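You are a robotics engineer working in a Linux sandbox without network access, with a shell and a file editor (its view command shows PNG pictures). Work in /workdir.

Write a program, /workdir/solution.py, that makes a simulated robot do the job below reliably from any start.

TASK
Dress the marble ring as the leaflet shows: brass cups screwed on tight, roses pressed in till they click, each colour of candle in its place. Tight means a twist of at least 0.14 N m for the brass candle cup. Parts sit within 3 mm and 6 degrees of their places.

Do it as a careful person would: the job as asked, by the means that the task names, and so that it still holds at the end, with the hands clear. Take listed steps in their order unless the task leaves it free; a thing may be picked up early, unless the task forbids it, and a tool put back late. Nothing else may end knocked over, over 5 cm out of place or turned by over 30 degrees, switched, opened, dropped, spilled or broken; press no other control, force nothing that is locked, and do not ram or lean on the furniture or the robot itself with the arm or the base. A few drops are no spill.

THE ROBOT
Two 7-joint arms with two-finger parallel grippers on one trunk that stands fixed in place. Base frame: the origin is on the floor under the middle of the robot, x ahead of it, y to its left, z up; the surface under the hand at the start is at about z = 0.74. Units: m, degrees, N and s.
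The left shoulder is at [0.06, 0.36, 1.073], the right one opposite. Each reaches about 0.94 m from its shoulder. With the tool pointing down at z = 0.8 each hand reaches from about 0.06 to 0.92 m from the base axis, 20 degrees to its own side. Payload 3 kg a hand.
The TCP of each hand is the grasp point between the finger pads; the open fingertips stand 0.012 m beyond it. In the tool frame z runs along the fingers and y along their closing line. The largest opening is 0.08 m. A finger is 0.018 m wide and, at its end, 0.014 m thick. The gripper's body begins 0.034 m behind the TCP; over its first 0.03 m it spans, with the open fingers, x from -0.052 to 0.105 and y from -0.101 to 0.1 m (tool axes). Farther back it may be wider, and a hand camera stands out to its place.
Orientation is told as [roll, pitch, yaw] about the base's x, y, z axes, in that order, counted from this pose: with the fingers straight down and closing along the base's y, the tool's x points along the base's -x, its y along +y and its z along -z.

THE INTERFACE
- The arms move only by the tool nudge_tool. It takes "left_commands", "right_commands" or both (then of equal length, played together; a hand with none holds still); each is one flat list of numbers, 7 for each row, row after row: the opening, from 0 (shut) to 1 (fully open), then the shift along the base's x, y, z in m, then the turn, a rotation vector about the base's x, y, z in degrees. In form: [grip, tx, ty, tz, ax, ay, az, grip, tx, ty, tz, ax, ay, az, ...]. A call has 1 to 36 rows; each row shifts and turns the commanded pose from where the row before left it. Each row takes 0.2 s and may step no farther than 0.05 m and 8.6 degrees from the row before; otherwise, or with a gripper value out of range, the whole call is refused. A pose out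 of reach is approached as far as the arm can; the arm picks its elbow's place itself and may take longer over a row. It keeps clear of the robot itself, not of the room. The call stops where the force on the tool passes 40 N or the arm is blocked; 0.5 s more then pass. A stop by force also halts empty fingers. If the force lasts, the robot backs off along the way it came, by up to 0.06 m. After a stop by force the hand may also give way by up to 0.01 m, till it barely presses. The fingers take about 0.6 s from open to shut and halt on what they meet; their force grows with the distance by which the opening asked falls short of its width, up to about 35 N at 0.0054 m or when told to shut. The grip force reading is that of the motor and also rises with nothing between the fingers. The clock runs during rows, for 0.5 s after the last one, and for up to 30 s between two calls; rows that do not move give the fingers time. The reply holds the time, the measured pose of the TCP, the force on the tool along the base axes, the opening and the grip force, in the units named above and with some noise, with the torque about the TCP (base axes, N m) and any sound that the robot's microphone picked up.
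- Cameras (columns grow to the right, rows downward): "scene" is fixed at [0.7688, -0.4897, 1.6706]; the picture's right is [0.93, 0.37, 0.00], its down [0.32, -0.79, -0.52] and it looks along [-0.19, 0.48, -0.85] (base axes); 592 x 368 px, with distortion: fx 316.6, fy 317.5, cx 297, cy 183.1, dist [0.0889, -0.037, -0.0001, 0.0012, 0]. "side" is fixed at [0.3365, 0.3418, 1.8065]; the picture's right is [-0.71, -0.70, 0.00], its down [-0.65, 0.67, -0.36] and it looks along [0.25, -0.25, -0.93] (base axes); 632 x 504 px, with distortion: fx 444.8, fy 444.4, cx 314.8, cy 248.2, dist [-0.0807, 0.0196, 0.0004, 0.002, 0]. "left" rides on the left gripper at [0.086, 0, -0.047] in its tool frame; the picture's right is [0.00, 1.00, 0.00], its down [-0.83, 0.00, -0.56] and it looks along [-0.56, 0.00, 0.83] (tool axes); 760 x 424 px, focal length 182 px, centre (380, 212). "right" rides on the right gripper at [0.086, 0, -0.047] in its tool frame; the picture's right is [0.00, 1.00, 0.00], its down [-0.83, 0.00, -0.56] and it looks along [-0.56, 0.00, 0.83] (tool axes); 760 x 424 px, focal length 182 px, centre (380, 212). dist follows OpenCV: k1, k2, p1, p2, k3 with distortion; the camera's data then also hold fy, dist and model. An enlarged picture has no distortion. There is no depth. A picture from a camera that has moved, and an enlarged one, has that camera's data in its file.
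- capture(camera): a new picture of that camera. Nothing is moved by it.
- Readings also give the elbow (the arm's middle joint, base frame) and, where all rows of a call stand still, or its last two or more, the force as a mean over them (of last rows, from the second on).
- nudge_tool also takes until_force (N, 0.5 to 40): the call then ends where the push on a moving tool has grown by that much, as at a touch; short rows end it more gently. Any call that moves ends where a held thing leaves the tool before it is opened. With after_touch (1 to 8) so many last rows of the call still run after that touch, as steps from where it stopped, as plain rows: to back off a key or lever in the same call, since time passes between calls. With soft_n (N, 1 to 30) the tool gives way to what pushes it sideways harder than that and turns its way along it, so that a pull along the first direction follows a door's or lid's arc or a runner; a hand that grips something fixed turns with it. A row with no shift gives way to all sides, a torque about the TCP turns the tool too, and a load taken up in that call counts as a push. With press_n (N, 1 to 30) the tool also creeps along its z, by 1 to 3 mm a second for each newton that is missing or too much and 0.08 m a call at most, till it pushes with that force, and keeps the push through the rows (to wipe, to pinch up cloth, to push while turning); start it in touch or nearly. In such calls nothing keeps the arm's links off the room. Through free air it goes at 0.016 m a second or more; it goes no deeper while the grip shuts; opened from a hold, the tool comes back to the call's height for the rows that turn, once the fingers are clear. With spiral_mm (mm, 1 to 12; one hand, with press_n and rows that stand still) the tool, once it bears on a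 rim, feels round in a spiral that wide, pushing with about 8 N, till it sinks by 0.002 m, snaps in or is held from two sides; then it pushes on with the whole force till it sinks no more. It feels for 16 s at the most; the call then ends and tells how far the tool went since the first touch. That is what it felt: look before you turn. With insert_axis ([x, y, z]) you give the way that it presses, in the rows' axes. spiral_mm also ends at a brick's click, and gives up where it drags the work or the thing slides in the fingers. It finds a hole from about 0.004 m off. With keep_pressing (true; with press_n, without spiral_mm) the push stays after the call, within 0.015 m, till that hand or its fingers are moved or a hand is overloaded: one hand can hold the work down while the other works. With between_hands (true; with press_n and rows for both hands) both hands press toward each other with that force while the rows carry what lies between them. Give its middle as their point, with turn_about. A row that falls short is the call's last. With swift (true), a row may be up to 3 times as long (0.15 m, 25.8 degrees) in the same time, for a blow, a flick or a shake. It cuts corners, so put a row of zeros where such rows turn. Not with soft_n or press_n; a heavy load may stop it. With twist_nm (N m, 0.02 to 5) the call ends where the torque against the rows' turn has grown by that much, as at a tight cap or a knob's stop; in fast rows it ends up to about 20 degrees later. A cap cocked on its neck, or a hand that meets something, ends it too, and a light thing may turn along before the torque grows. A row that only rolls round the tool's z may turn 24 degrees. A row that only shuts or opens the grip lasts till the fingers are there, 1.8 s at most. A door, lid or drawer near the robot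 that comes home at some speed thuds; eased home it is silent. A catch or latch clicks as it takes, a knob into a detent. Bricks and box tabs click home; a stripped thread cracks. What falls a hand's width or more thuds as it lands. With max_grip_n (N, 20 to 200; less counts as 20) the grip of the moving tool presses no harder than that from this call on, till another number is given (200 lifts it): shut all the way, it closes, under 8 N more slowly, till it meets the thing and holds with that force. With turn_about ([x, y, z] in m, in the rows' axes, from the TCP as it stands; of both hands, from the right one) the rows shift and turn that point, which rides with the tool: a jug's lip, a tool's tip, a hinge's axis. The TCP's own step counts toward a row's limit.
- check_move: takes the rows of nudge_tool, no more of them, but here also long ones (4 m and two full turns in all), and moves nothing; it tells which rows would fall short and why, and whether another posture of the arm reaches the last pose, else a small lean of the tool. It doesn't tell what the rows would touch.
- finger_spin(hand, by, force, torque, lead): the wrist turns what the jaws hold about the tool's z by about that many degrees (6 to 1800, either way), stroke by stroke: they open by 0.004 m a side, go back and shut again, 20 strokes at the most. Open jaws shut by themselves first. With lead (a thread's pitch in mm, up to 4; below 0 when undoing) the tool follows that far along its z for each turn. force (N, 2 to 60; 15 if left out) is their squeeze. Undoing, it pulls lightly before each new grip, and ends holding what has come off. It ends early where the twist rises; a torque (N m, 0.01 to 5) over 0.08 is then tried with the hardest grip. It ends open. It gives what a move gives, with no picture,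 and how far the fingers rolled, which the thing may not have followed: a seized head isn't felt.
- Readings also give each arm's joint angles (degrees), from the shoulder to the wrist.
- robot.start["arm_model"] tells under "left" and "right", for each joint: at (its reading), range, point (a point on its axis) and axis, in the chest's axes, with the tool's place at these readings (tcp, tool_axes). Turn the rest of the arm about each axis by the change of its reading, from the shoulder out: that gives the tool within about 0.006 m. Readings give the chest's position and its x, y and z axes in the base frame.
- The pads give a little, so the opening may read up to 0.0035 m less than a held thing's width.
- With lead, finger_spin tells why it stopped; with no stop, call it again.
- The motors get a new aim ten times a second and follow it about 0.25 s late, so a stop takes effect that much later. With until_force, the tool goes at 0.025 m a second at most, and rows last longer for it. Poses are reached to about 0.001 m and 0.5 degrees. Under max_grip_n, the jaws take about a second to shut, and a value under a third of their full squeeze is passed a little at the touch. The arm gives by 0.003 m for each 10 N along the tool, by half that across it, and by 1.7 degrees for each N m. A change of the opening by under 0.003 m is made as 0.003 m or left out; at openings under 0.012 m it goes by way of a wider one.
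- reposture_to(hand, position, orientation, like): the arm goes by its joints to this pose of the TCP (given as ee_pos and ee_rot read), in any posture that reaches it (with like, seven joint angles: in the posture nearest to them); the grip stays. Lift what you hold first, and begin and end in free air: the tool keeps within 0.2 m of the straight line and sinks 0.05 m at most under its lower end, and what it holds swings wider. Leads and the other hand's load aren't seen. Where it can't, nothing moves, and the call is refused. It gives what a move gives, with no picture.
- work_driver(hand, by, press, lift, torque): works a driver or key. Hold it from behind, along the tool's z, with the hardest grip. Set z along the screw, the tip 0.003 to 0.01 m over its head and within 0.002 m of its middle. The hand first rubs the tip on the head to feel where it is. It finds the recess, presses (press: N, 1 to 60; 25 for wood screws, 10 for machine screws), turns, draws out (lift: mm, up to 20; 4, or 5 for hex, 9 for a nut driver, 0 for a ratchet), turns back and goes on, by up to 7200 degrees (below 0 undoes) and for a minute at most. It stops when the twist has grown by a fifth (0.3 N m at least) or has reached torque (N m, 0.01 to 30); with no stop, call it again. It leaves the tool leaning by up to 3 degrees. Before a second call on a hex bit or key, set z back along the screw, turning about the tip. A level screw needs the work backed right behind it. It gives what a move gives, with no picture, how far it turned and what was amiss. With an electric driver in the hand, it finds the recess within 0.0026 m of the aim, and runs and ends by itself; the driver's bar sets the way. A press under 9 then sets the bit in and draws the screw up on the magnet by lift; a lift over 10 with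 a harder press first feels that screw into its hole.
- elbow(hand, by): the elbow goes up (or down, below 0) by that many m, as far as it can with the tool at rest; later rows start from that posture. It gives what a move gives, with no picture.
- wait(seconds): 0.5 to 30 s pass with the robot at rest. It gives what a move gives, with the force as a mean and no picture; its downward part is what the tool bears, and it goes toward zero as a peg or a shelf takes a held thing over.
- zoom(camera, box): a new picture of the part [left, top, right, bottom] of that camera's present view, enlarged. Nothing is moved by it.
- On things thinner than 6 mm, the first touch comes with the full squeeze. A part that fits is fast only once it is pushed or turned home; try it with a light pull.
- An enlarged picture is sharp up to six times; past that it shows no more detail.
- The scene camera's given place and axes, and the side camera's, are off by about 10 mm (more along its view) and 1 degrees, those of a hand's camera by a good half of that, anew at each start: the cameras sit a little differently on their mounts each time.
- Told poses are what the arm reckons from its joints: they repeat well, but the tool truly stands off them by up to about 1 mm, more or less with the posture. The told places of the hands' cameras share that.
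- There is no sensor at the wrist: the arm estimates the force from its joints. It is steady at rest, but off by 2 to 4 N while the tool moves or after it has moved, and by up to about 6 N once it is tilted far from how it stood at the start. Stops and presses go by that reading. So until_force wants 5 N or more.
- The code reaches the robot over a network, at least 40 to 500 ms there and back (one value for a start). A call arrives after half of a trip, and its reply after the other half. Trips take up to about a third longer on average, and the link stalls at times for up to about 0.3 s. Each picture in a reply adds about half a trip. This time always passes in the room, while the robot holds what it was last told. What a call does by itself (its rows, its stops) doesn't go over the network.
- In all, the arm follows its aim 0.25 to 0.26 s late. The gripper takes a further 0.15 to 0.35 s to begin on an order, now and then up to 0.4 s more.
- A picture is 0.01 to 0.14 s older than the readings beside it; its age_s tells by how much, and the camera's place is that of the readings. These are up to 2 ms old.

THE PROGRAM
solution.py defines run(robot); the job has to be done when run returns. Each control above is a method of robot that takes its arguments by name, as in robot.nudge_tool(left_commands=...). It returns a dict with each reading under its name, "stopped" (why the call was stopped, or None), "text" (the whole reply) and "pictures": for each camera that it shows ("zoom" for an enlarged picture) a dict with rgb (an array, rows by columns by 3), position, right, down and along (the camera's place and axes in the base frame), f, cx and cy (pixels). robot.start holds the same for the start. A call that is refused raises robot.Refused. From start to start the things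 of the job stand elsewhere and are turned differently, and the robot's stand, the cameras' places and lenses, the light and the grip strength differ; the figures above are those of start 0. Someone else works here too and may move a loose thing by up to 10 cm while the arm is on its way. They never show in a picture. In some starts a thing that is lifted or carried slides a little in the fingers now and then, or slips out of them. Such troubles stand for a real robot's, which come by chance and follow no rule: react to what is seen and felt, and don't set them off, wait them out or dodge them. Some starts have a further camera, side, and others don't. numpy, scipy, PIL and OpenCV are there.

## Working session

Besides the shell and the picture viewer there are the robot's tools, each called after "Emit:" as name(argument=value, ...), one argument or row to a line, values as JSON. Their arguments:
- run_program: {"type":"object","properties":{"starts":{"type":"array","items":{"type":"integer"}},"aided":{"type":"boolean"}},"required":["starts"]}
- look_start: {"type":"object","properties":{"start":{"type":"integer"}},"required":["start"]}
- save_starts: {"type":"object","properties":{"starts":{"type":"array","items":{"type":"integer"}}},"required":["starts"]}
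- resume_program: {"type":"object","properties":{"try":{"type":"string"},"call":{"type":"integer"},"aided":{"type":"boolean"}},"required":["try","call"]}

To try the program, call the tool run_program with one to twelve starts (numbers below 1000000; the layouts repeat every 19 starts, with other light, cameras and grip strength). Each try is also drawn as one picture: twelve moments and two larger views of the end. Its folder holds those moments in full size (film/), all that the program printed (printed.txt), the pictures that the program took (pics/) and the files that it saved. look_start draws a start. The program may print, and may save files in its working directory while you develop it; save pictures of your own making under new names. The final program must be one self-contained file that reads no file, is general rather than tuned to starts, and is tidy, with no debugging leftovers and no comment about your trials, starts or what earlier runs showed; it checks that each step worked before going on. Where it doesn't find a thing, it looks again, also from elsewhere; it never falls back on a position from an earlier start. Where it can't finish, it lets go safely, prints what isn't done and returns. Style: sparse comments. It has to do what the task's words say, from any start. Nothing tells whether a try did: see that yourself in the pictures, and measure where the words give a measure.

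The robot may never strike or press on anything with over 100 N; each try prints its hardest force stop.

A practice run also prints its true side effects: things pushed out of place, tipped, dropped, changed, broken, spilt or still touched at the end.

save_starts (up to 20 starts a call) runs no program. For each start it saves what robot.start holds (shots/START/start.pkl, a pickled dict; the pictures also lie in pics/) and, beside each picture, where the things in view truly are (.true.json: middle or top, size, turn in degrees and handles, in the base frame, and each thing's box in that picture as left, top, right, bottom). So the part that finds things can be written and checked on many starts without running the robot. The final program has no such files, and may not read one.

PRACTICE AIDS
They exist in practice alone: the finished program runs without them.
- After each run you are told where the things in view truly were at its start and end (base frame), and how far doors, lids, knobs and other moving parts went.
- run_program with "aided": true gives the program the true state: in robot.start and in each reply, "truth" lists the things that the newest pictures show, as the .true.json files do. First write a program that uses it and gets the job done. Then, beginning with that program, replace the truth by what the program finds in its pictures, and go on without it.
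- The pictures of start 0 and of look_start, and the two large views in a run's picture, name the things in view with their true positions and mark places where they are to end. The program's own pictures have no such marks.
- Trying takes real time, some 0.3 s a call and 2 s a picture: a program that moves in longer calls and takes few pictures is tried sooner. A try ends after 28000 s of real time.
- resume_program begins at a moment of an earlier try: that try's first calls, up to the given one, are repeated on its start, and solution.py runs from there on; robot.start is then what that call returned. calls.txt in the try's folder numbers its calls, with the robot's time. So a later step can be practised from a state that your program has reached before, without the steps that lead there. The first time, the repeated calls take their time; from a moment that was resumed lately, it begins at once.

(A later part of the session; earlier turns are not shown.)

```bash
cd /workdir; cat src/b_ring.py src/c_survey.py
```

```text
class Ring:
    """The ring's pose: the middle of its top and the bearing of its bow. Seats count anticlockwise from the bow."""

    def __init__(self, centre, bow):
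        self.centre, self.bow = np.array(centre, float), bow

    def seat(self, index):
        """Even seats are holes, odd seats are studs."""
        return self.centre + SEAT_RADIUS * heading(self.bow + 45.0 * np.asarray(index))

    @property
    def table(self):
        return self.centre[2] - RING_HEIGHT

    @property
    def rim(self):
        return self.centre + RING_OUTER * heading(np.arange(0.0, 360.0, 30.0))


def annulus(cell, inner, outer, half):
    steps = np.arange(-round(half / cell), round(half / cell) + 1) * cell
    radius = np.hypot(*np.meshgrid(steps, steps))
    mask = ((radius >= inner) & (radius <= outer)).astype(np.float32)
    return mask / mask.sum()


def find_ring(view, near, search):
    """The ring within search of near: grey all round, with wood inside and outside, and a red bow."""
    cell = 0.002 if search < 0.05 else 0.004
    plan, points = view.plan(view.chroma, near, search + 0.14, cell)
    seen = np.isfinite(plan[..., 0])
    red, blue = np.nan_to_num(plan[..., 0]), np.nan_to_num(plan[..., 1])
    warmth = red - blue
    wood = np.median(warmth[seen & (warmth > 0.3)]) if (seen & (warmth > 0.3)).any() else 0.6
    grey = (seen * ramp(warmth, wood - 0.2, wood - 0.35) * ramp(np.abs(red), 0.25, 0.15)).astype(np.float32)
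    warm = (seen * ramp(warmth, wood - 0.35, wood - 0.2)).astype(np.float32)

    def share(image, inner, outer):
        return cv2.filter2D(image, -1, annulus(cell, inner, outer, 0.125), borderType=cv2.BORDER_CONSTANT)

    score = (share(grey, RING_INNER, RING_OUTER) * share(warm, 0.0, RING_INNER - 0.012)
             * (1.0 + share(grey, RING_OUTER - 0.008, RING_OUTER) - share(grey, RING_OUTER, RING_OUTER + 0.012)) / 2)
    score[np.abs(points - near).max(-1) > search] = 0.0
    best = np.unravel_index(score.argmax(), score.shape)
    if score[best] < 0.25:
        return None
    centre = points[best]
    angles = np.arange(0.0, 360.0, 1.0)
    band = centre - 0.01 * UP + np.arange(0.098, 0.128, 0.002)[:, None, None] * heading(angles)
    colours = np.nan_to_num(sample(view.chroma, view.project(band)))
    redness = ramp(colours[..., 0], 0.5, 0.8) * (colours[..., 1] > -0.3)
    redness = ndimage.uniform_filter1d(redness, 3, axis=0).max(0)
    spread = ndimage.uniform_filter1d(redness, 35, mode="wrap")
    if spread.max() < 0.45:
        return None
    close = np.abs(wrap(angles - angles[spread.argmax()])) < 28
    return Ring(centre, bearing((redness * close) @ heading(angles)))


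def find_hole(view, near, search):
    """The pixel of a hole's middle within search of near, or None."""
    cell = 0.0002
    plan, points = view.plan(view.linear, near - HOLE_CHAMFER * UP, search + 0.006, cell)
    seen = np.isfinite(plan[..., 0])
    if seen.mean() < 0.3:
        return None
    plan = np.where(seen[..., None], plan, np.median(plan[seen], axis=0))
    shade = cv2.GaussianBlur(plan[..., 2], (0, 0), 1.5)
    shade /= np.median(shade) + 1.0
    slopes = np.array(np.gradient(shade))
    slopes /= np.hypot(*slopes) + 0.02
    offsets = np.array(np.meshgrid(np.arange(-24, 25), np.arange(-24, 25), indexing="ij")) * cell
    radius = np.hypot(*offsets) + 1e-9
    rim = np.exp(-((radius - HOLE_RADIUS) / 0.0003) ** 2)
    score = sum(cv2.filter2D(s, -1, rim / rim.sum() * o / radius) for s, o in zip(slopes, offsets))
    brass = cv2.GaussianBlur((plan[..., 0] - plan[..., 2]) / (plan.sum(-1) + 1.0), (0, 0), 8) > 0.2
    score[brass | ~ndimage.binary_erosion(seen, iterations=26)] = 0.0
    if score.max() < 0.3:
        return None
    middle = np.array(np.unravel_index(score.argmax(), score.shape), float)
    spokes = heading(np.arange(0.0, 360.0, 10.0))[:, :2]
    radii = np.arange(11.0, 22.0, 0.25)
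    for _ in range(2):
        profile = ndimage.map_coordinates(shade, np.moveaxis(middle + spokes[:, None] * radii[:, None], -1, 0))
        edge = radii[np.gradient(profile, axis=1).argmax(1)]
        fit = least_squares(lambda x: spokes @ x[:2] + x[2] - edge, [0.0, 0.0, HOLE_RADIUS / cell],
                            loss="cauchy", f_scale=0.5)
        middle += fit.x[:2]
    return view.project(points[0, 0] + cell * np.append(middle, 0.0))



def hole_sightings(views, ring, search):
    found = [(view, index, find_hole(view, ring.seat(index), search)) for view in views for index in HOLES]
    return [entry for entry in found if entry[2] is not None]


def misses(view, point, pixel):
    return (view.project(point) - pixel) / view.scale(point)


def fit_mount(pictures, white, ring):
    """The camera's true place on the hand, and the ring, from the holes as seen from several sides."""
    state = np.array([0, 0, 0, 0, 0, 0, *ring.centre, np.radians(ring.bow)])
    spread = np.array([0.005, 0.005, 0.012, 0.02, 0.02, 0.02])

    def unpack(x):
        return [View(picture, x[:6], white) for picture in pictures], Ring(x[6:9], np.degrees(x[9]))

    def residuals(x):
        views, ring = unpack(x)
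        errors = [misses(views[k], ring.seat(index), pixel) / 0.0003 for k, index, pixel in sightings]
        return np.concatenate([*errors, x[:6] / spread])

    for search in (0.022, 0.005):
        views, ring = unpack(state)
        sightings = [(views.index(view), *rest) for view, *rest in hole_sightings(views, ring, search)]
        if len(sightings) < 3 * len(pictures):
            raise Trouble("the ring's holes are not seen")
        fit = least_squares(residuals, state, loss="soft_l1", x_scale=0.001)
        state = fit.x
    if np.percentile(np.abs(fit.fun), 85) > 2.5:
        raise Trouble("the views of the ring disagree")
    return state[:6], unpack(state)[1]


def marble_white(view, ring):
    points = ring.centre + np.linspace(0.06, 0.095, 8)[:, None, None] * heading(np.arange(0.0, 360.0, 5.0))
    white = np.nanmedian(sample(view.rgb.astype(np.float32), view.project(points)).reshape(-1, 3), axis=0)
    return white / white[1]


def fit_ring(view, ring, seated):
    """The ring's pose from its open holes and its cups; the rough pose where too few of them show."""
    seen = {}
    for seat in range(8):
        if (CUP, seat) in seated:
            pose, share = fit_outline(view, Pose(CUP, ring.seat(seat)), ON_THE_LEVEL, 0.015)
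            if share > 0.4:
                seen[seat] = pose.foot
        elif seat in HOLES and (ROSE, seat) not in seated:
            pixel = find_hole(view, ring.seat(seat), 0.015)
            if pixel is not None:
                seen[seat] = view.ground(pixel, ring.centre[2])
    if len(seen) < 2:
        return ring

    def unpack(x):
        return Ring(ring.centre + [x[0], x[1], 0.0], ring.bow + np.degrees(x[2]))

    return unpack(least_squares(lambda x: (unpack(x).seat(list(seen)) - list(seen.values())).ravel(), np.zeros(3),
                                loss="cauchy", f_scale=0.001).x)


TINTS = ("gold", "pink", "red", "green", "purple")


def tint(chroma, name):
    """How surely each pixel has a colour, from 0 to 1."""
    red, blue = chroma[..., 0], chroma[..., 1]
    if name == "gold":
        return ramp(blue, -0.42, -0.66) * ramp(red + 0.12 * blue, 0.04, 0.09) * ramp(red + 0.3 * blue, 0.5, 0.35)
    if name == "warm":
        return ramp(blue, -0.18, -0.42)
    if name == "pink":
        return ramp(red, 0.2, 0.45) * ramp(blue - 0.15 * red, -0.08, 0.06) * ramp(red - blue, 0.0, 0.15) \
            * ramp(red - 2.0 * blue, 0.62, 0.45)
    if name == "red":
        return ramp(red, 0.4, 0.8) * ramp(red - 2.0 * blue, 0.45, 0.62) * ramp(blue, -0.5, -0.35)
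    if name == "green":
        return ramp(red, -0.03, -0.3) * ramp(blue, -0.08, -0.2)
    return ramp(blue, 0.08, 0.35) * ramp(blue - red, -0.12, 0.03) * ramp(red, 0.08, 0.18)


def bare_table(view):
    """The pixels that show nothing but the table's wood."""
    red, blue, bright = np.moveaxis(view.chroma, -1, 0)
    hue = cv2.GaussianBlur(red + 0.33 * blue, (0, 0), 1.0)
    likely = (np.abs(blue + 0.27) < 0.12) & (np.abs(hue - 0.025) < 0.06)
    if likely.mean() < 0.02:
        return np.zeros_like(red)
    wood = ((np.abs(hue - np.median(hue[likely])) < 0.04) & (np.abs(blue - np.median(blue[likely]) + 0.04) < 0.12)
            & (bright > 0.3 * np.median(bright[likely])))
    return cv2.erode(wood.astype(np.float32), np.ones((3, 3)))


class Survey:
    """What stands on the table: the space that no picture shows to be empty, and its colours."""
    CELL = 0.004
    LEVELS = np.array([0.008, 0.015, 0.022, 0.03, 0.04, 0.05, 0.062, 0.075, 0.09, 0.105, 0.12, 0.14, 0.17, 0.2, 0.24])

    def __init__(self, views, ring):
        x, y = np.meshgrid(np.arange(0.16, 1.04, self.CELL), np.arange(-0.8, 0.8, self.CELL), indexing="ij")
        self.cells = np.stack([x, y, np.full_like(x, ring.table)], -1).astype(np.float32)
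        votes = np.zeros((len(self.LEVELS), *x.shape, 2 + len(TINTS)), np.float32)
        for view in views:
            wood = bare_table(view)
            layers = np.dstack([wood, np.ones_like(wood)] + [tint(view.chroma, name) for name in TINTS])
            halves = [np.ascontiguousarray(half, np.float32) for half in (layers[..., :4], layers[..., 4:])]
            weight = ramp(np.linalg.norm(self.cells - view.eye, axis=-1), 0.8, 0.55)
            for k, height in enumerate(self.LEVELS):
                uv = view.project(self.cells + height * UP)
                votes[k] += weight[..., None] * np.dstack([sample(half, uv, 0.0) for half in halves])
        empty, looks, *colours = np.moveaxis(votes, -1, 0)
        self.height, wide = self.heights(empty < 1.2)
        self.parts = [part for name, count in zip(TINTS, colours)
                      for part in self.find_parts(name, (count > 0.5 * looks) & (count > 2.0) & (empty < 2.3))]
        self.height[self.near(ring.centre, RING_OUTER + 0.016) & ~wide] = 0.0
        for part in self.parts:
            if part.buried:
                close = self.near(part.foot, 0.075) & ~wide
                self.height[close] = np.minimum(self.height[close], BLOCK_HEIGHT + 0.004)
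            else:
                self.height[self.near(part.foot, part.kind.width / 2 + 0.012) & ~wide] = 0.0

    def near(self, point, radius):
        return np.hypot(self.cells[..., 0] - point[0], self.cells[..., 1] - point[1]) < radius

    def heights(self, solid):
        """Heights of what rests on the table. Small things may overhang; a leaflet leans back from its foot."""
        wide = ndimage.binary_dilation(ndimage.binary_opening(solid[0], np.ones((20, 20))), iterations=2) & solid[0]
        height = np.zeros(solid.shape[1:])
        resting = solid[0] & ~wide
        for top, layer in zip(self.LEVELS, solid):
            resting = layer & (ndimage.binary_dilation(resting, iterations=2) if top < 0.1 else resting)
            height[resting] = top + 0.005
        rows = np.arange(len(wide))[:, None]
        depth = self.CELL * (rows - np.maximum.accumulate(np.where(wide, 0, rows)))
        return np.where(wide, np.minimum(depth / np.tan(0.85 * LEAFLET_LEAN), 0.27), height), wide

    def find_parts(self, name, coloured):
        labels, _ = ndimage.label(coloured)
        for label, box in enumerate(ndimage.find_objects(labels), 1):
            k, i, j = np.nonzero(labels[box] == label)
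            if not 50 < len(k) < 400:
                continue
            points, heights = self.cells[i + box[1].start, j + box[2].start], self.LEVELS[k + box[0].start]
            middle = points.mean(0).astype(float)
            length = 4 * np.sqrt(np.linalg.eigvalsh(np.cov(points[:, :2].T))[1])
            for kind in (CUP, ROSE, *CANDLES):
                if kind.tint != name or length > 0.05:
                    continue
                if kind in CANDLES and np.ptp(heights) > 0.045:
                    in_block = heights.min() > 0.018
                    yield Pose(kind, middle + in_block * BLOCK_FLOOR * UP, UP, in_block * (BLOCK_HEIGHT - BLOCK_FLOOR))
                elif kind not in CANDLES and heights.max() < 0.055:
                    yield Pose(kind, middle)
```

```bash
cd /workdir; cat src/d_shapes.py; cat src/z_debug.py; cat off.py
```

```text
class Pose:
    """A part's foot and axis. The lowest buried metres of it are out of sight."""

    def __init__(self, kind, foot, axis=UP, buried=0.0):
        self.kind, self.foot, self.axis, self.buried = kind, np.array(foot, float), np.array(axis, float), buried

    def at(self, height):
        return self.foot + height * self.axis

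    def moved(self, shift, turn=(0.0, 0.0, 0.0)):
        """Shifted, and turned about the place where it is gripped."""
        axis = Rotation.from_rotvec(turn).apply(self.axis)
        return Pose(self.kind, self.at(self.kind.grip) + shift - self.kind.grip * axis, axis, self.buried)

    def surface(self):
        side = np.cross(self.axis, UP if abs(self.axis[2]) < 0.5 else heading(0.0))
        side /= np.linalg.norm(side)
        circle = heading(np.arange(0.0, 360.0, 10.0))[:, :2] @ np.array([side, np.cross(self.axis, side)])
        return np.concatenate([self.at(max(height, self.buried)) + radius * circle
                               for height, radius in self.kind.profile])

    def outline(self, view, count=90):
        """Points of the part that lie on its outline in a view, and the outline's normals in the picture."""
        points = self.surface()
        uv = view.project(points)
        corners = cv2.convexHull(uv.astype(np.float32), returnPoints=False)[:, 0]
        loop = np.append(corners, corners[0])
        edges = np.diff(uv[loop], axis=0)
        lengths = np.hypot(*edges.T)
        reached = np.append(0.0, np.cumsum(lengths))
        stations = np.linspace(0.0, reached[-1], count, endpoint=False)
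        rim = np.stack([np.interp(stations, reached, coordinate) for coordinate in points[loop].T], -1)
        edge = np.searchsorted(reached, stations, "right") - 1
        normals = edges[edge, ::-1] * [1.0, -1.0] / lengths[edge, None]
        return rim, normals * np.sign(np.sum(normals * (view.project(rim) - uv.mean(0))))


def fit_outline(view, pose, freedoms, search):
    """The pose that puts a part's outline on its colour's edge, and the share of the outline that fits.

    Each freedom is a likely shift and turn (six numbers); the first two shifts are searched through.
    """
    freedoms = np.array(freedoms, float)
    mask = tint(view.chroma, pose.kind.tint).astype(np.float32)
    scale = view.scale(pose.at(pose.kind.grip))
    rim, normals = pose.outline(view)
    steps = np.arange(-search, search + 1e-6, 0.001)
    grid = np.stack(np.meshgrid(steps, steps), -1).reshape(-1, 2) / np.linalg.norm(freedoms[:2, :3], axis=1)
    uv = view.project(rim + (grid @ freedoms[:2, :3])[:, None])
    soft = cv2.GaussianBlur(mask, (0, 0), 0.0007 * scale)
    step = 0.0012 * scale * normals
    contrast = (sample(soft, uv - step, 0.0) - sample(soft, uv + step, 0.0)).mean(1)
    state = np.zeros(len(freedoms))
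    state[:2] = grid[(contrast - 0.003 * np.sum(grid ** 2, 1)).argmax()]
    for reach in (0.003, 0.002, 0.0015):
        now = pose.moved(*np.split(state @ freedoms, 2))
        rim, normals = now.outline(view)
        offsets = np.linspace(-reach, reach, 41)
        uv = view.project(rim)
        profile = sample(mask, uv[:, None] + scale * offsets[:, None] * normals[:, None], 0.0)
        sharp = (profile[:, :8].mean(1) > 0.6) & (profile[:, -8:].mean(1) < 0.3)
        if sharp.sum() < 10:
            return now, 0.0
        edge = offsets[np.cumsum(profile - 0.5, axis=1).argmax(1)]
        pivot, before = now.at(pose.kind.grip), state

        def residuals(x):
            shift, turn = np.split((x - before) @ freedoms, 2)
            moved = rim + shift + np.cross(turn, rim - pivot)
            errors = np.sum((view.project(moved) - uv) * normals, axis=1) / scale - edge
            return np.append(errors[sharp] / 0.0004, x)

        fit = least_squares(residuals, state, loss="soft_l1")
        state = fit.x
    return pose.moved(*np.split(state @ freedoms, 2)), np.sum(np.abs(fit.fun[:sharp.sum()]) < 2.0) / len(rim)


ON_THE_LEVEL = ([0.005, 0, 0, 0, 0, 0], [0, 0.005, 0, 0, 0, 0])


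def in_the_grip(axes):
    """The ways that a part can slide and swivel between the pads."""
    x, y, z = axes.T
    none = np.zeros(3)
    return ([*0.001 * x, *none], [*0.003 * z, *none], [*0.0003 * y, *none], [*none, *0.03 * y], [*none, *0.01 * x])


def read_leaflet(view, foot):
    """Each candle colour's seat, from the leaflet's plan: four dots in a square, and the bow beside them."""
    cell = 0.0006
    across, up = np.meshgrid(np.arange(-0.4, 0.3, cell), np.arange(-0.08, 0.28, cell))
    slope = np.cos(LEAFLET_LEAN) * UP + np.sin(LEAFLET_LEAN) * heading(0.0)
    sheet = sample(view.chroma, view.project(foot + across[..., None] * heading(-90.0) + up[..., None] * slope), 0.0)

    def spots(name):
        contours, _ = cv2.findContours(np.uint8(tint(sheet, name) > 0.5), cv2.RETR_EXTERNAL, cv2.CHAIN_APPROX_NONE)
        boxes = [cv2.minAreaRect(contour) for contour in contours if 40 < cv2.contourArea(contour) < 900]
        return [(complex(*middle), max(size) / min(size)) for middle, size, _ in boxes]

    dots = [[at for at, aspect in spots(candle.tint) if aspect < 1.7] for candle in CANDLES]
    bows = [at for at, aspect in spots("red") if aspect > 2.0]
    for *square, bow in itertools.product(*dots, bows):
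        middle = sum(square) / 4
        if abs(bow - middle) * cell < 0.02:
            continue
        spokes = (np.array(square) - middle) / (bow - middle)
        seats = np.round(np.angle(spokes) / (np.pi / 4)).astype(int) % 8
        drawn = SEAT_RADIUS / (RING_OUTER + 0.007) * np.exp(1j * np.pi / 4 * seats)
        if sorted(seats) == list(STUDS) and np.abs(spokes - drawn).max() < 0.14:
            return dict(zip(CANDLES, seats.tolist()))
    return None


import pickle as _pk, traceback as _tb, builtins as _bi
_LOG = open('o.txt', 'w', buffering=1); _FITS = []; _ST = {'t': 0, 'truth': {}, 'n': 0}
def _log(*a): _bi.print('%3d %4.0f' % (_ST['n'], _ST['t']), *a, file=_LOG)
def print(*a): _log('PRINT', *a); _bi.print(str(a[0])[:150])
def _r(x, n=1): return (np.array(x) * 1000).round(n).tolist()
def _truth(name, p):
    c = [t for t in _ST.get('now', []) if name in t['name'].replace('dinner ', '').replace('candle cup', 'cup')]
    return min(c, key=lambda t: gap(t['centre'], p)) if c else None
class _Spy:
    def __init__(s, robot): s.robot = robot; s.start = robot.start; s.Refused = robot.Refused
    def __getattr__(s, name):
        def call(**k):
            r = getattr(s.robot, name)(**k); _ST['n'] += 1; _ST['t'] = r.get('time_s', _ST['t'])
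            if r.get('truth'):
                _ST['now'] = r['truth']
            side = k.get('hand') or k.get('camera') or ('left' if 'left_commands' in k else 'right')
            opts = {a: (round(b, 1) if isinstance(b, float) else b) for a, b in k.items() if not a.endswith('commands') and a not in ('hand', 'camera', 'box', 'lead', 'force')}
            extra = [l[:110] for l in r['text'].split('\n') if not l.startswith(('time_s', 'left', 'right', 'chest', 'fingers rolled', 'strokes', 'stopped')) and l.strip()]
            if name not in ('zoom', 'capture') and (opts or r['stopped'] or extra):
                _log('  ', name[:5], side[0], opts, _r(r[side + '_ee_pos']), r[side + '_ee_rot'], 'F', r[side + '_ft_force'], 'o', r[side + '_opening'], r.get('fingers rolled', ''), (r['stopped'] or '')[:70], extra or '')
            return r
        return call
_fit0 = fit_outline
def fit_outline(view, pose, freedoms, search):
    p, q = _fit0(view, pose, freedoms, search)
    t = _truth(pose.kind.name, p.foot)
    _FITS.append(dict(n=_ST['n'], picture={k: v for k, v in view.picture.items() if k != 'rgb'}, eye=view.eye, axes=view.axes, white=view.white, kind=pose.kind.name, guess=(pose.foot, pose.axis, pose.buried), fit=(p.foot, p.axis), share=q, freedoms=np.array(freedoms), search=search, truth=t))
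    _log('fit', pose.kind.name, 'held' if len(freedoms) == 5 else '', 'q %.2f' % q, 'moved', _r(p.foot - pose.foot), 'tilt %.1f' % np.degrees(np.arccos(min(1, p.axis[2]))),
         ('err', _r(p.at(p.kind.height / 2) - t['centre']), t['tilt']) if t else '')
    return p, q
def _wrap(name, show):
    f = getattr(Job, name)
    def g(self, *a, **k):
        try: out = f(self, *a, **k)
        except Trouble as e: _log(name, 'TROUBLE', e); raise
        _log(name, show(self, a, out)); return out
    setattr(Job, name, g)
_wrap('calibrate', lambda s, a, o: (a[0].side, _r(a[0].mount), _r(s.ring.centre), round(s.ring.bow, 1)))
_wrap('gauge_height', lambda s, a, o: _r(s.ring.centre))
_wrap('find_ring_again', lambda s, a, o: (_r(s.ring.centre), round(s.ring.bow, 1)))
_wrap('study_leaflet', lambda s, a, o: list(s.candle_seats.values()))
_wrap('take_survey', lambda s, a, o: [(p.kind.name[:4], _r(p.foot, 0), round(float(p.axis[2]), 1)) for p in s.loose])
_wrap('pick', lambda s, a, o: (a[0].side, a[1].kind.name, _r(a[1].foot, 0), round(a[2]), a[0].opening))
_wrap('aim', lambda s, a, o: (a[2], None if o is None else _r(o - s.ring.seat(a[2]))))
_wrap('insert', lambda s, a, o: (a[2], np.round(o[0], 1).tolist()))
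_wrap('fit', lambda s, a, o: ('DONE', a[1].name, a[2]))
_wrap('hand_over', lambda s, a, o: _r(s.loose[-1].foot))
_run0 = run
def run(robot):
    try: _run0(_Spy(robot))
    except Exception: _log(_tb.format_exc()); raise
    finally: _pk.dump(_FITS, open('fits.pkl', 'wb'))
import pickle,time,glob,json,re,sys
def source(*names): return ''.join(open(f'src/{n}.py').read() for n in names)
def truth(s):
    T={}
    for f in glob.glob(f'shots/{s}/pics/*.true.json'):
        for t in json.load(open(f))['things']: T[t['name'],tuple(t['centre'])]=t
    return list(T.values())
def load(s):
    D=pickle.load(open(glob.glob(f'runs/01[23]_start{s}/data.pkl')[0],'rb')); CAL=pickle.load(open('cal.pkl','rb')); out={}
    for side in('left','right'):
        m,w,c,b=CAL[s,side]; dz=D['touch'].get(side,0.7763)-0.0123-c[2]
        p=[p for sd,p,_,_ in D['cal'] if sd==side][0]
        m=m.copy(); m[:3]+=dz*np.array([p['right'][2],p['down'][2],p['along'][2]])
        out[side]=(m,w,Ring(c+dz*UP,b))
    V={k:[View(p,*out[sd][:2]) for sd,p,_,_ in D[k]] for k in('cal','survey','leaf','tips')}
    return V,out['left'][2]
def fits(run):
    F=pickle.load(open(run+'/fits.pkl','rb')); K={k.name:k for k in(CUP,ROSE,STUD,*CANDLES)}
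    for f in F:
        g=glob.glob(run+'/pics/%03d_*.png'%f['n'])
        if not g: continue
        p=dict(f['picture']); p['rgb']=cv2.imread(g[0])[...,::-1].copy()
        v=View(p,np.zeros(6),f['white']); v.eye,v.axes=f['eye'],f['axes']; f['view']=v; f['K']=K[f['kind']]
        yield f
def overlay(f,poses,w=380,mask=False):
    v=f['view']; im=v.rgb[::1,::1,::-1].copy()
    if mask: im=np.dstack([np.uint8(200*tint(v.chroma,f['K'].tint))]*3)
    for p,c in zip(poses,((0,255,0),(255,0,0),(0,255,255))):
        for u in v.project(p.outline(v)[0]): cv2.circle(im,tuple(np.round(u).astype(int).tolist()),1,c,-1)
    im=np.ascontiguousarray(im[::-1,380-w//2:380+w//2][:,::-1]); cv2.putText(im,'%d %.2f'%(f['n'],f['share']),(4,16),0,0.5,(0,0,255),1); return im
def grid(ims,cols,out='v/a.png',s=1):
    ims=list(ims); ims+=[0*ims[0]]*(-len(ims)%cols)
    cv2.imwrite(out,cv2.resize(np.vstack([np.hstack(ims[i:i+cols]) for i in range(0,len(ims),cols)]),None,fx=s,fy=s,interpolation=cv2.INTER_AREA))
```

```bash
cd /workdir; cat src/e_job.py
```

```text
def hand_points(width):
    """Points on the underside of the hand, in the tool frame."""
    def slab(xs, ys, z):
        return [(x, y, z) for x in xs for y in ys]

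    across = np.linspace(-0.101, 0.101, 21)
    points = slab((-0.022, 0.0, 0.022), across, -0.034) + slab((-0.037, -0.052), (-0.017, 0.0, 0.017), -0.044)
    points += slab(np.linspace(0.03, 0.106, 7), (-0.018, 0.0, 0.018), -0.049)
    points += [(x, y, -0.09) for x, y, _ in 0.06 * heading(np.arange(0.0, 360.0, 20.0))]
    for outward, z in ((0.0, TIP), (0.007, TIP), (0.014, TIP), (0.02, -0.005), (0.026, -0.014)):
        points += slab((-0.009, 0.0, 0.009), (-width / 2 - outward, width / 2 + outward), z)
    return np.array(points)


class Stance(NamedTuple):
    """How a hand stands at a place: its yaw, how far it can turn on from there, and how awkward that is."""
    cost: float
    yaw: float
    span: float = 0.0


class Job:
    def __init__(self, robot):
        self.robot = robot
        self.hands = [Hand(robot, "left"), Hand(robot, "right")]
        self.ring = self.survey = self.candle_seats = None
        self.loose = []
        self.seated = set()

    # Finding things

    def park(self, hand):
        home = np.array([0.35, 0.45 * hand.sign, 1.05])
        if np.linalg.norm(hand.tcp - home) > 0.01:
            self.fly(hand, home, 0.0)

    def use(self, hand):
        for other in self.hands:
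            if other is not hand:
                self.park(other)

    def fly(self, hand, goal, yaw, lean=0.0):
        """Goes to a pose over the top of everything."""
        self.cross(hand, hand.within_reach(goal, yaw, lean), yaw, lean, TABLE_GUESS + 0.22)

    def cross(self, hand, goal, yaw, lean, z):
        stops = [(level(hand.tcp, z), hand.yaw, hand.lean)] * 2 if hand.tcp[2] < z - 0.005 else []
        if goal[2] < z - 0.005:
            stops += [(level(goal, z), yaw, lean)] * 2
        stopped = hand.play(hand.rows(stops + [(goal, yaw, lean)]))
        if stopped:
            raise Trouble(f"the {hand.side} hand was stopped on its way: {stopped}")

    def look_down(self, hand, point, yaw, back, height):
        eye = point - back * heading(yaw) + height * UP
        self.fly(hand, eye - attitude(yaw) @ CAMERA_AT, yaw)

    def seek_ring(self, hand):
        """The ring, roughly, as seen from above it."""
        middle = np.array([0.6, 0.0, TABLE_GUESS + RING_HEIGHT])
        near = self.ring.centre if self.ring else middle
        ring = find_ring(hand.capture(), near, 0.3)
        for x, y in ((0.0, 0.0), (-0.1, 0.15), (-0.1, -0.15), (0.1, 0.15), (0.1, -0.15)):
            self.look_down(hand, ring.centre if ring else near + [x, y, 0.0], 0.0, 0.11, 0.32)
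            above, ring = ring, find_ring(hand.capture(), near, 0.3)
            if above and ring and gap(above.centre, ring.centre) < 0.04:
                return ring
        raise Trouble("the ring is not seen")

    def calibrate(self, hand):
        ring = self.seek_ring(hand)
        pictures = [hand.zoom(ring.rim, 0.015).picture]
        hand.white = marble_white(hand.view(pictures[0]), ring)
        for yaw, back, height in ((0, 0.08, 0.22), (-90, 0.07, 0.22), (-180, 0.07, 0.24), (-90, 0.11, 0.32)):
            self.look_down(hand, ring.centre, yaw * hand.sign, back, height)
            pictures.append(hand.zoom(ring.rim, 0.012).picture)
        hand.mount, found = fit_mount(pictures, hand.white, ring)
        hand.raise_camera(ring.centre[2] - found.centre[2])
        self.ring = Ring(level(found.centre, ring.centre[2]), found.bow)

    def gauge_height(self):
        """The pictures leave the table's height open; a light touch on the marble settles it."""
        spots = [(hand, self.ring.seat(seat) + TIP * UP) for hand in self.hands for seat in HOLES]
        stance, hand, spot = min(((self.stance(hand, spot, 0.0), hand, spot) for hand, spot in spots),
                                 key=lambda option: option[0].cost + option[1].stretch(option[2]))
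        self.use(hand)
        hand.width = 0.0
        self.travel(hand, spot + 0.03 * UP, stance.yaw)
        touched = hand.go(spot - 0.025 * UP, step=0.002, until_force=5)
        rise = hand.tcp[2] - spot[2] - 0.0003
        hand.go(hand.tcp + 0.05 * UP)
        if not touched:
            raise Trouble("the ring's top was not felt")
        for each in self.hands:
            each.raise_camera(rise)
        for point in (self.ring.centre, *(part.foot for part in self.loose)):
            point[2] += rise

    def find_ring_again(self, hand):
        ring = self.seek_ring(hand)
        view = hand.zoom(ring.rim, 0.015)
        self.ring = fit_ring(view, ring, self.seated)

    def take_survey(self):
        views = []
        for hand in self.hands:
            self.use(hand)
            hand.width = MAX_OPENING
            for x, y, yaw in ((-0.25, 0.42, 0), (-0.25, 0.12, 0), (-0.03, 0.14, 0), (0.1, 0.14, -180),
                              (0.1, 0.42, -180), (-0.03, 0.42, 0)):
                self.fly(hand, self.ring.centre + [x, y * hand.sign, 0.266], yaw * hand.sign)
                views.append(hand.capture())
        self.survey = Survey(views, self.ring)
        self.loose = [part for part in self.survey.parts if gap(part.foot, self.ring.centre) > RING_OUTER]

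    def study_leaflet(self):
        foot = level(self.ring.centre + [0.19, 0.0, 0.0], self.ring.table)
        for (x, y), hand in itertools.product(((-0.02, 0.05), (-0.1, 0.15)), self.hands[::-1]):
            self.use(hand)
            self.fly(hand, self.ring.centre + [x, y * hand.sign, 0.28], 0.0, -15.0)
            for side in (-0.1, 0.1):
                corners = [foot + [0.05, side + reach, 0.09] for reach in (-0.22, 0.22)]
                self.candle_seats = read_leaflet(hand.zoom(corners, 0.05), foot)
                if self.candle_seats:
                    return
        raise Trouble("the leaflet's plan cannot be read")

    # Room for the hands

    def placed(self, kind, seat):
        rest = {CUP: 0.0, ROSE: -0.012}.get(kind, kind.rest)
        return Pose(kind, self.ring.seat(seat) + rest * UP)

    def heights(self, without=None):
        survey, height = self.survey, self.survey.height.copy()
        height[survey.near(self.ring.centre, RING_OUTER + 0.002)] = RING_HEIGHT - 0.006
        for turn in (-13.0, 0.0, 13.0):
            height[survey.near(self.ring.centre + RING_OUTER * heading(self.ring.bow + turn), 0.016)] = 0.02
        for part in self.loose + [self.placed(*entry) for entry in self.seated]:
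            if part is not without:
                close = survey.near(part.foot, part.kind.width / 2 + 0.003)
                height[close] = np.maximum(height[close], part.at(part.kind.height)[2] - self.ring.table)
        return height

    def clearance(self, height, points):
        """The level distance from each point to the nearest thing that is as high."""
        cells = (points[..., :2] - self.survey.cells[0, 0, :2]) / Survey.CELL
        low = np.maximum(cells.reshape(-1, 2).min(0).astype(int) - 12, 0)
        high = cells.reshape(-1, 2).max(0).astype(int) + 13
        crop = height[low[0]:high[0], low[1]:high[1]]
        levels = np.arange(0.0, 0.3, 0.004)
        stack = np.array([cv2.distanceTransform(np.uint8(crop <= z), cv2.DIST_L2, 5) for z in levels])
        layer = np.clip((points[..., 2] - self.ring.table - 0.003) // 0.004, 0, len(levels) - 1)
        where = np.array([layer, cells[..., 0] - low[0], cells[..., 1] - low[1]])
        return ndimage.map_coordinates(np.minimum(stack, 12.0), where, order=1, mode="nearest") * Survey.CELL

    def stance(self, hand, tcp, width, without=None, turning=False):
        """The best yaw for a hand at a place."""
        stretch = hand.stretch(tcp)
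        if stretch > REACH:
            return Stance(np.inf, 0.0)
        height = self.heights(without)
        yaws = hand.yaws(tcp)
        axes = np.array([attitude(yaw) for yaw in yaws]).transpose(0, 2, 1)
        room = self.clearance(height, tcp + hand_points(width) @ axes).min(1)
        sight = self.clearance(height, tcp + np.linspace([0.0, 0.0, TIP], CAMERA_AT, 9)[2:] @ axes).min(1)
        cost = 10 * ramp(room, 0.03, 0.0) ** 2 + 0.7 * ramp(sight, 0.015, 0.0) + np.abs(yaws) / 400
        cost += 3 * ramp(stretch, 0.68, REACH) + 2 * ramp(hand.sign * tcp[1], 0.0, -0.4)
        cost[room < 0.004] = np.inf
        spans = np.zeros_like(yaws)
        if turning:
            free = room >= min(0.02, 0.7 * room.max())
            for k in range(1, len(yaws)):
                spans[k] = min(spans[k - 1] + yaws[k] - yaws[k - 1], 150.0) * (free[k] and free[k - 1])
            cost += np.where(spans >= 20.0, 150.0 / (spans + 1.0), np.inf)
        best = cost.argmin()
        return Stance(cost[best], yaws[best], spans[best])

    def travel(self, hand, goal, yaw, hang=TIP, without=None):
        """Goes up, across and down to goal, just high enough to clear what lies on the way."""
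        way = (goal - hand.tcp)[:2]
        offsets = self.survey.cells[..., :2] - hand.tcp[:2]
        along = np.clip(offsets @ way / max(way @ way, 1e-9), 0.0, 1.0)
        distance = np.linalg.norm(offsets - along[..., None] * way, axis=-1)
        height = self.heights(without)
        lowest = max(height[distance < 0.06].max(initial=0.073) + hang, height[distance < 0.125].max() - 0.034)
        self.cross(hand, goal, yaw, 0.0, self.ring.table + lowest + 0.02)

    # Handling

    def sight(self, hand, part, search):
        view = hand.zoom([part.foot, part.at(part.kind.height)], part.kind.width / 2 + search + 0.006)
        pose, share = fit_outline(view, part, ON_THE_LEVEL, search)
        if share < 0.45:
            raise Trouble(f"the {part.kind.name} is not where it was")
        return pose

    def held(self, hand, kind):
        """The pose of the part between the pads."""
        if abs(hand.opening - kind.width) > 0.004:
            raise Trouble(f"the {kind.name} is not in the hand")
        guess = Pose(kind, hand.tcp - kind.grip * UP)
        view = hand.zoom([guess.foot, guess.at(kind.height)], kind.width / 2 + 0.012)
        pose, share = fit_outline(view, guess, in_the_grip(hand.axes), 0.008)
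        if share < 0.35:
            raise Trouble(f"the {kind.name} sits askew in the hand")
        return pose

    def pick(self, hand, part, yaw):
        kind = part.kind
        hand.width = kind.width + 0.018
        self.travel(hand, part.at(kind.grip + 0.09), yaw)
        seen = self.sight(hand, part, 0.008)
        hand.go(seen.at(kind.height + TIP + 0.004))
        if hand.go(seen.at(kind.grip), step=0.005, until_force=8):
            raise Trouble(f"something is in the way of the {kind.name}")
        seen = self.sight(hand, seen, 0.005)
        hand.settle(seen.at(kind.grip), yaw, 0.0)
        hand.grip(0.0)
        self.loose.remove(part)
        if abs(hand.opening - kind.width) > 0.004:
            raise Trouble(f"the {kind.name} was not gripped")
        if hand.go(hand.tcp + (part.buried + 0.015) * UP, step=0.012):
            raise Trouble(f"the {kind.name} did not come up")

    def aim(self, hand, kind, seat):
        """The middle of a seat, on the level of the ring's top, as seen from close by; or None."""
        expected = self.ring.seat(seat)
        if kind is ROSE:
            view = hand.zoom(expected, 0.022)
            pixel = find_hole(view, expected, 0.01)
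            return None if pixel is None else view.ground(pixel, expected[2])
        try:
            return self.sight(hand, Pose(STUD if kind is CUP else CUP, expected), 0.01).foot
        except Trouble:
            return None

    def seat_stance(self, hand, kind, seat):
        tcp = self.ring.seat(seat) + (kind.rest + kind.grip) * UP
        return self.stance(hand, tcp, kind.width + 0.016, turning=kind is CUP)

    def insert(self, hand, kind, seat):
        """Lowers the held part into its seat; returns the stance and the seat's place."""
        for _ in range(4):
            stance = self.seat_stance(hand, kind, seat)
            if stance.cost == np.inf:
                raise Trouble(f"there is no room for the hand at the {kind.name}'s seat")
            hover = self.ring.seat(seat) + (kind.entry + kind.grip + 0.045) * UP
            if gap(hover, hand.tcp) < 0.012 and abs(stance.yaw - hand.yaw) < 3.0:
                hand.go(hover)
            else:
                self.travel(hand, hover, stance.yaw, kind.grip)
            target = self.aim(hand, kind, seat)
            if target is None:
                self.find_ring_again(hand)
                continue
            lead = hand.tcp - self.held(hand, kind).foot
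            above = target + lead + (kind.entry + 0.004) * UP
            if hand.go(above, step=0.02):
                raise Trouble(f"the {kind.name} was lost over the ring")
            hand.settle(above, stance.yaw, 0.0)
            hand.go(target + lead + (kind.rest - 0.004) * UP, step=0.002, until_force=6)
            if kind is CUP or (hand.tcp - lead - target)[2] > kind.rest + 0.004:
                hand.play([[0.0] * 6] * 5, press_n=8, spiral_mm=4)
            if abs(hand.opening - kind.width) > 0.004:
                raise Trouble(f"the {kind.name} was lost over the ring")
            if (hand.tcp - lead - target)[2] < kind.rest + 0.003:
                return stance, target
            hand.go(hand.tcp + 0.02 * UP, step=0.01)
        raise Trouble(f"the {kind.name} does not go into its seat")

    def screw(self, hand, stance):
        """Turns the cup until it twice in a row resists the set torque without giving."""
        turned = firm = 0
        while firm < 2:
            if turned > 1800:
                raise Trouble("the cup does not get tight")
            if hand.yaw - (stance.yaw - stance.span) < min(stance.span, 60.0) - 1.0:
                hand.play(hand.rolls(stance.yaw))
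            by = hand.yaw - (stance.yaw - stance.span)
            reply = hand.take(self.robot.finger_spin(hand=hand.side, by=by, force=20, torque=0.25, lead=1.0))
            hand.width = CUP.width + 0.016
            rolled = abs(reply["fingers rolled"])
            firm = firm + 1 if reply["stopped"] and "twist" in reply["stopped"] and rolled < 10 else 0
            turned += max(rolled, 10)

    def press(self, hand):
        for force in (20, 26, 30):
            hand.play([[0.0] * 6] * 10, press_n=force)
            if "snap" in hand.reply["text"] or "click" in hand.reply["text"]:
                return
        raise Trouble("the rose did not click")

    def let_go(self, hand, kind):
        for _ in range(3):
            if hand.force[2] > 5.0:
                hand.go(hand.tcp + 0.0002 * min(hand.force[2], 25.0) * UP - hand.tcp * 0)
        hand.grip(kind.width + 0.016)
        hand.go(hand.tcp + (kind.height - kind.grip + 0.05) * UP, step=0.02)

    def fit(self, hand, kind, seat):
        stance, target = self.insert(hand, kind, seat)
        if kind is CUP:
            self.screw(hand, stance)
        elif kind is ROSE:
            self.press(hand)
        self.let_go(hand, kind)
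        self.sight(hand, self.placed(kind, seat).moved(target - self.ring.seat(seat)), 0.006)
        self.seated.add((kind, seat))

    def hand_over(self, hand, kind):
        """Puts the held part where both hands reach it."""
        def awkward(tcp):
            return max(each.stretch(tcp) for each in self.hands)

        if kind is CUP:
            points = self.survey.cells[::3, ::3].reshape(-1, 3).astype(float)
            points = points[(points[:, 0] > 0.38) & (points[:, 0] < 0.7) & (np.abs(points[:, 1]) < 0.2)]
            points[:, 2] = self.ring.table
            room = self.clearance(self.heights(), points)
            spot = points[(room - 0.1 * np.abs(points[:, 1]) - 0.05 * np.abs(points[:, 0] - 0.45)).argmax()]
            stance = self.stance(hand, spot + kind.grip * UP, kind.width + 0.016)
            self.travel(hand, spot + (kind.grip + 0.012) * UP, stance.yaw, kind.grip)
            hand.go(spot + (kind.grip - 0.006) * UP, step=0.002, until_force=6)
        else:
            free = [seat for seat in (HOLES if kind is ROSE else STUDS) if not self.taken(kind, seat)]
            _, target = self.insert(hand, kind, min(free, key=lambda seat: awkward(self.ring.seat(seat))))
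            spot = target + kind.rest * UP
        self.let_go(hand, kind)
        self.loose.append(Pose(kind, spot, UP, 0.0 if kind is CUP else kind.entry - kind.rest))

    def taken(self, kind, seat):
        return any((other, seat) in self.seated for other in (CANDLES if kind in CANDLES else [kind]))

    def advance(self, kind, seats):
        """Shares out the loose parts among the seats, and brings one of them to the farthest seat."""
        parts = [part for part in self.loose if part.kind is kind]
        if not parts:
            raise Trouble(f"no loose {kind.name} is seen")
        picks = [[self.stance(hand, part.at(kind.grip), kind.width + 0.018, part) for hand in self.hands]
                 for part in parts]
        pick_cost = np.array([[stance.cost for stance in row] for row in picks])
        seat_cost = np.array([[self.seat_stance(hand, kind, seat).cost for hand in self.hands] for seat in seats])
        direct = pick_cost[:, None] + seat_cost
        shared = pick_cost.min(1)[:, None] + seat_cost.min(1) + 6.0
        cost = np.minimum(direct.min(2), shared)
        pairs = [pair for pair in zip(*linear_sum_assignment(np.minimum(cost, 1e3))) if cost[pair] < np.inf]
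        if not pairs:
            raise Trouble(f"no {kind.name} can be reached")
        i, j = max(pairs, key=lambda pair: self.ring.seat(seats[pair[1]])[0])
        passing = shared[i, j] < direct[i, j].min()
        choice = (pick_cost[i] if passing else direct[i, j]).argmin()
        hand = self.hands[choice]
        self.use(hand)
        self.pick(hand, parts[i], picks[i][choice].yaw)
        if passing:
            self.hand_over(hand, kind)
        else:
            self.fit(hand, kind, seats[j])

    def recover(self):
        for hand in self.hands:
            hand.grip(max(hand.width, hand.opening + 0.016) if hand.width == 0.0 else hand.width)
            self.park(hand)
        self.take_survey()

    def fill(self, kind, seats):
        for _ in range(2 * len(seats) + 5):
            try:
                self.advance(kind, [seat for seat in seats if (kind, seat) not in self.seated])
            except Trouble as trouble:
                print(f"{trouble}; looking again")
                self.recover()
            if all((kind, seat) in self.seated for seat in seats):
                return
        raise Trouble(f"a {kind.name} could not be fitted")

    def dress(self):
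        for hand in self.hands:
            self.use(hand)
            self.calibrate(hand)
        self.study_leaflet()
        self.take_survey()
        self.gauge_height()
        self.fill(CUP, STUDS)
        self.fill(ROSE, HOLES)
        for kind in CANDLES:
            self.fill(kind, [self.candle_seats[kind]])


def run(robot):
    job = Job(robot)
    try:
        job.dress()
        print("The ring is dressed.")
    except Trouble as trouble:
        print(f"Not finished: {trouble}.")
    for hand in job.hands:
        job.park(hand)
```

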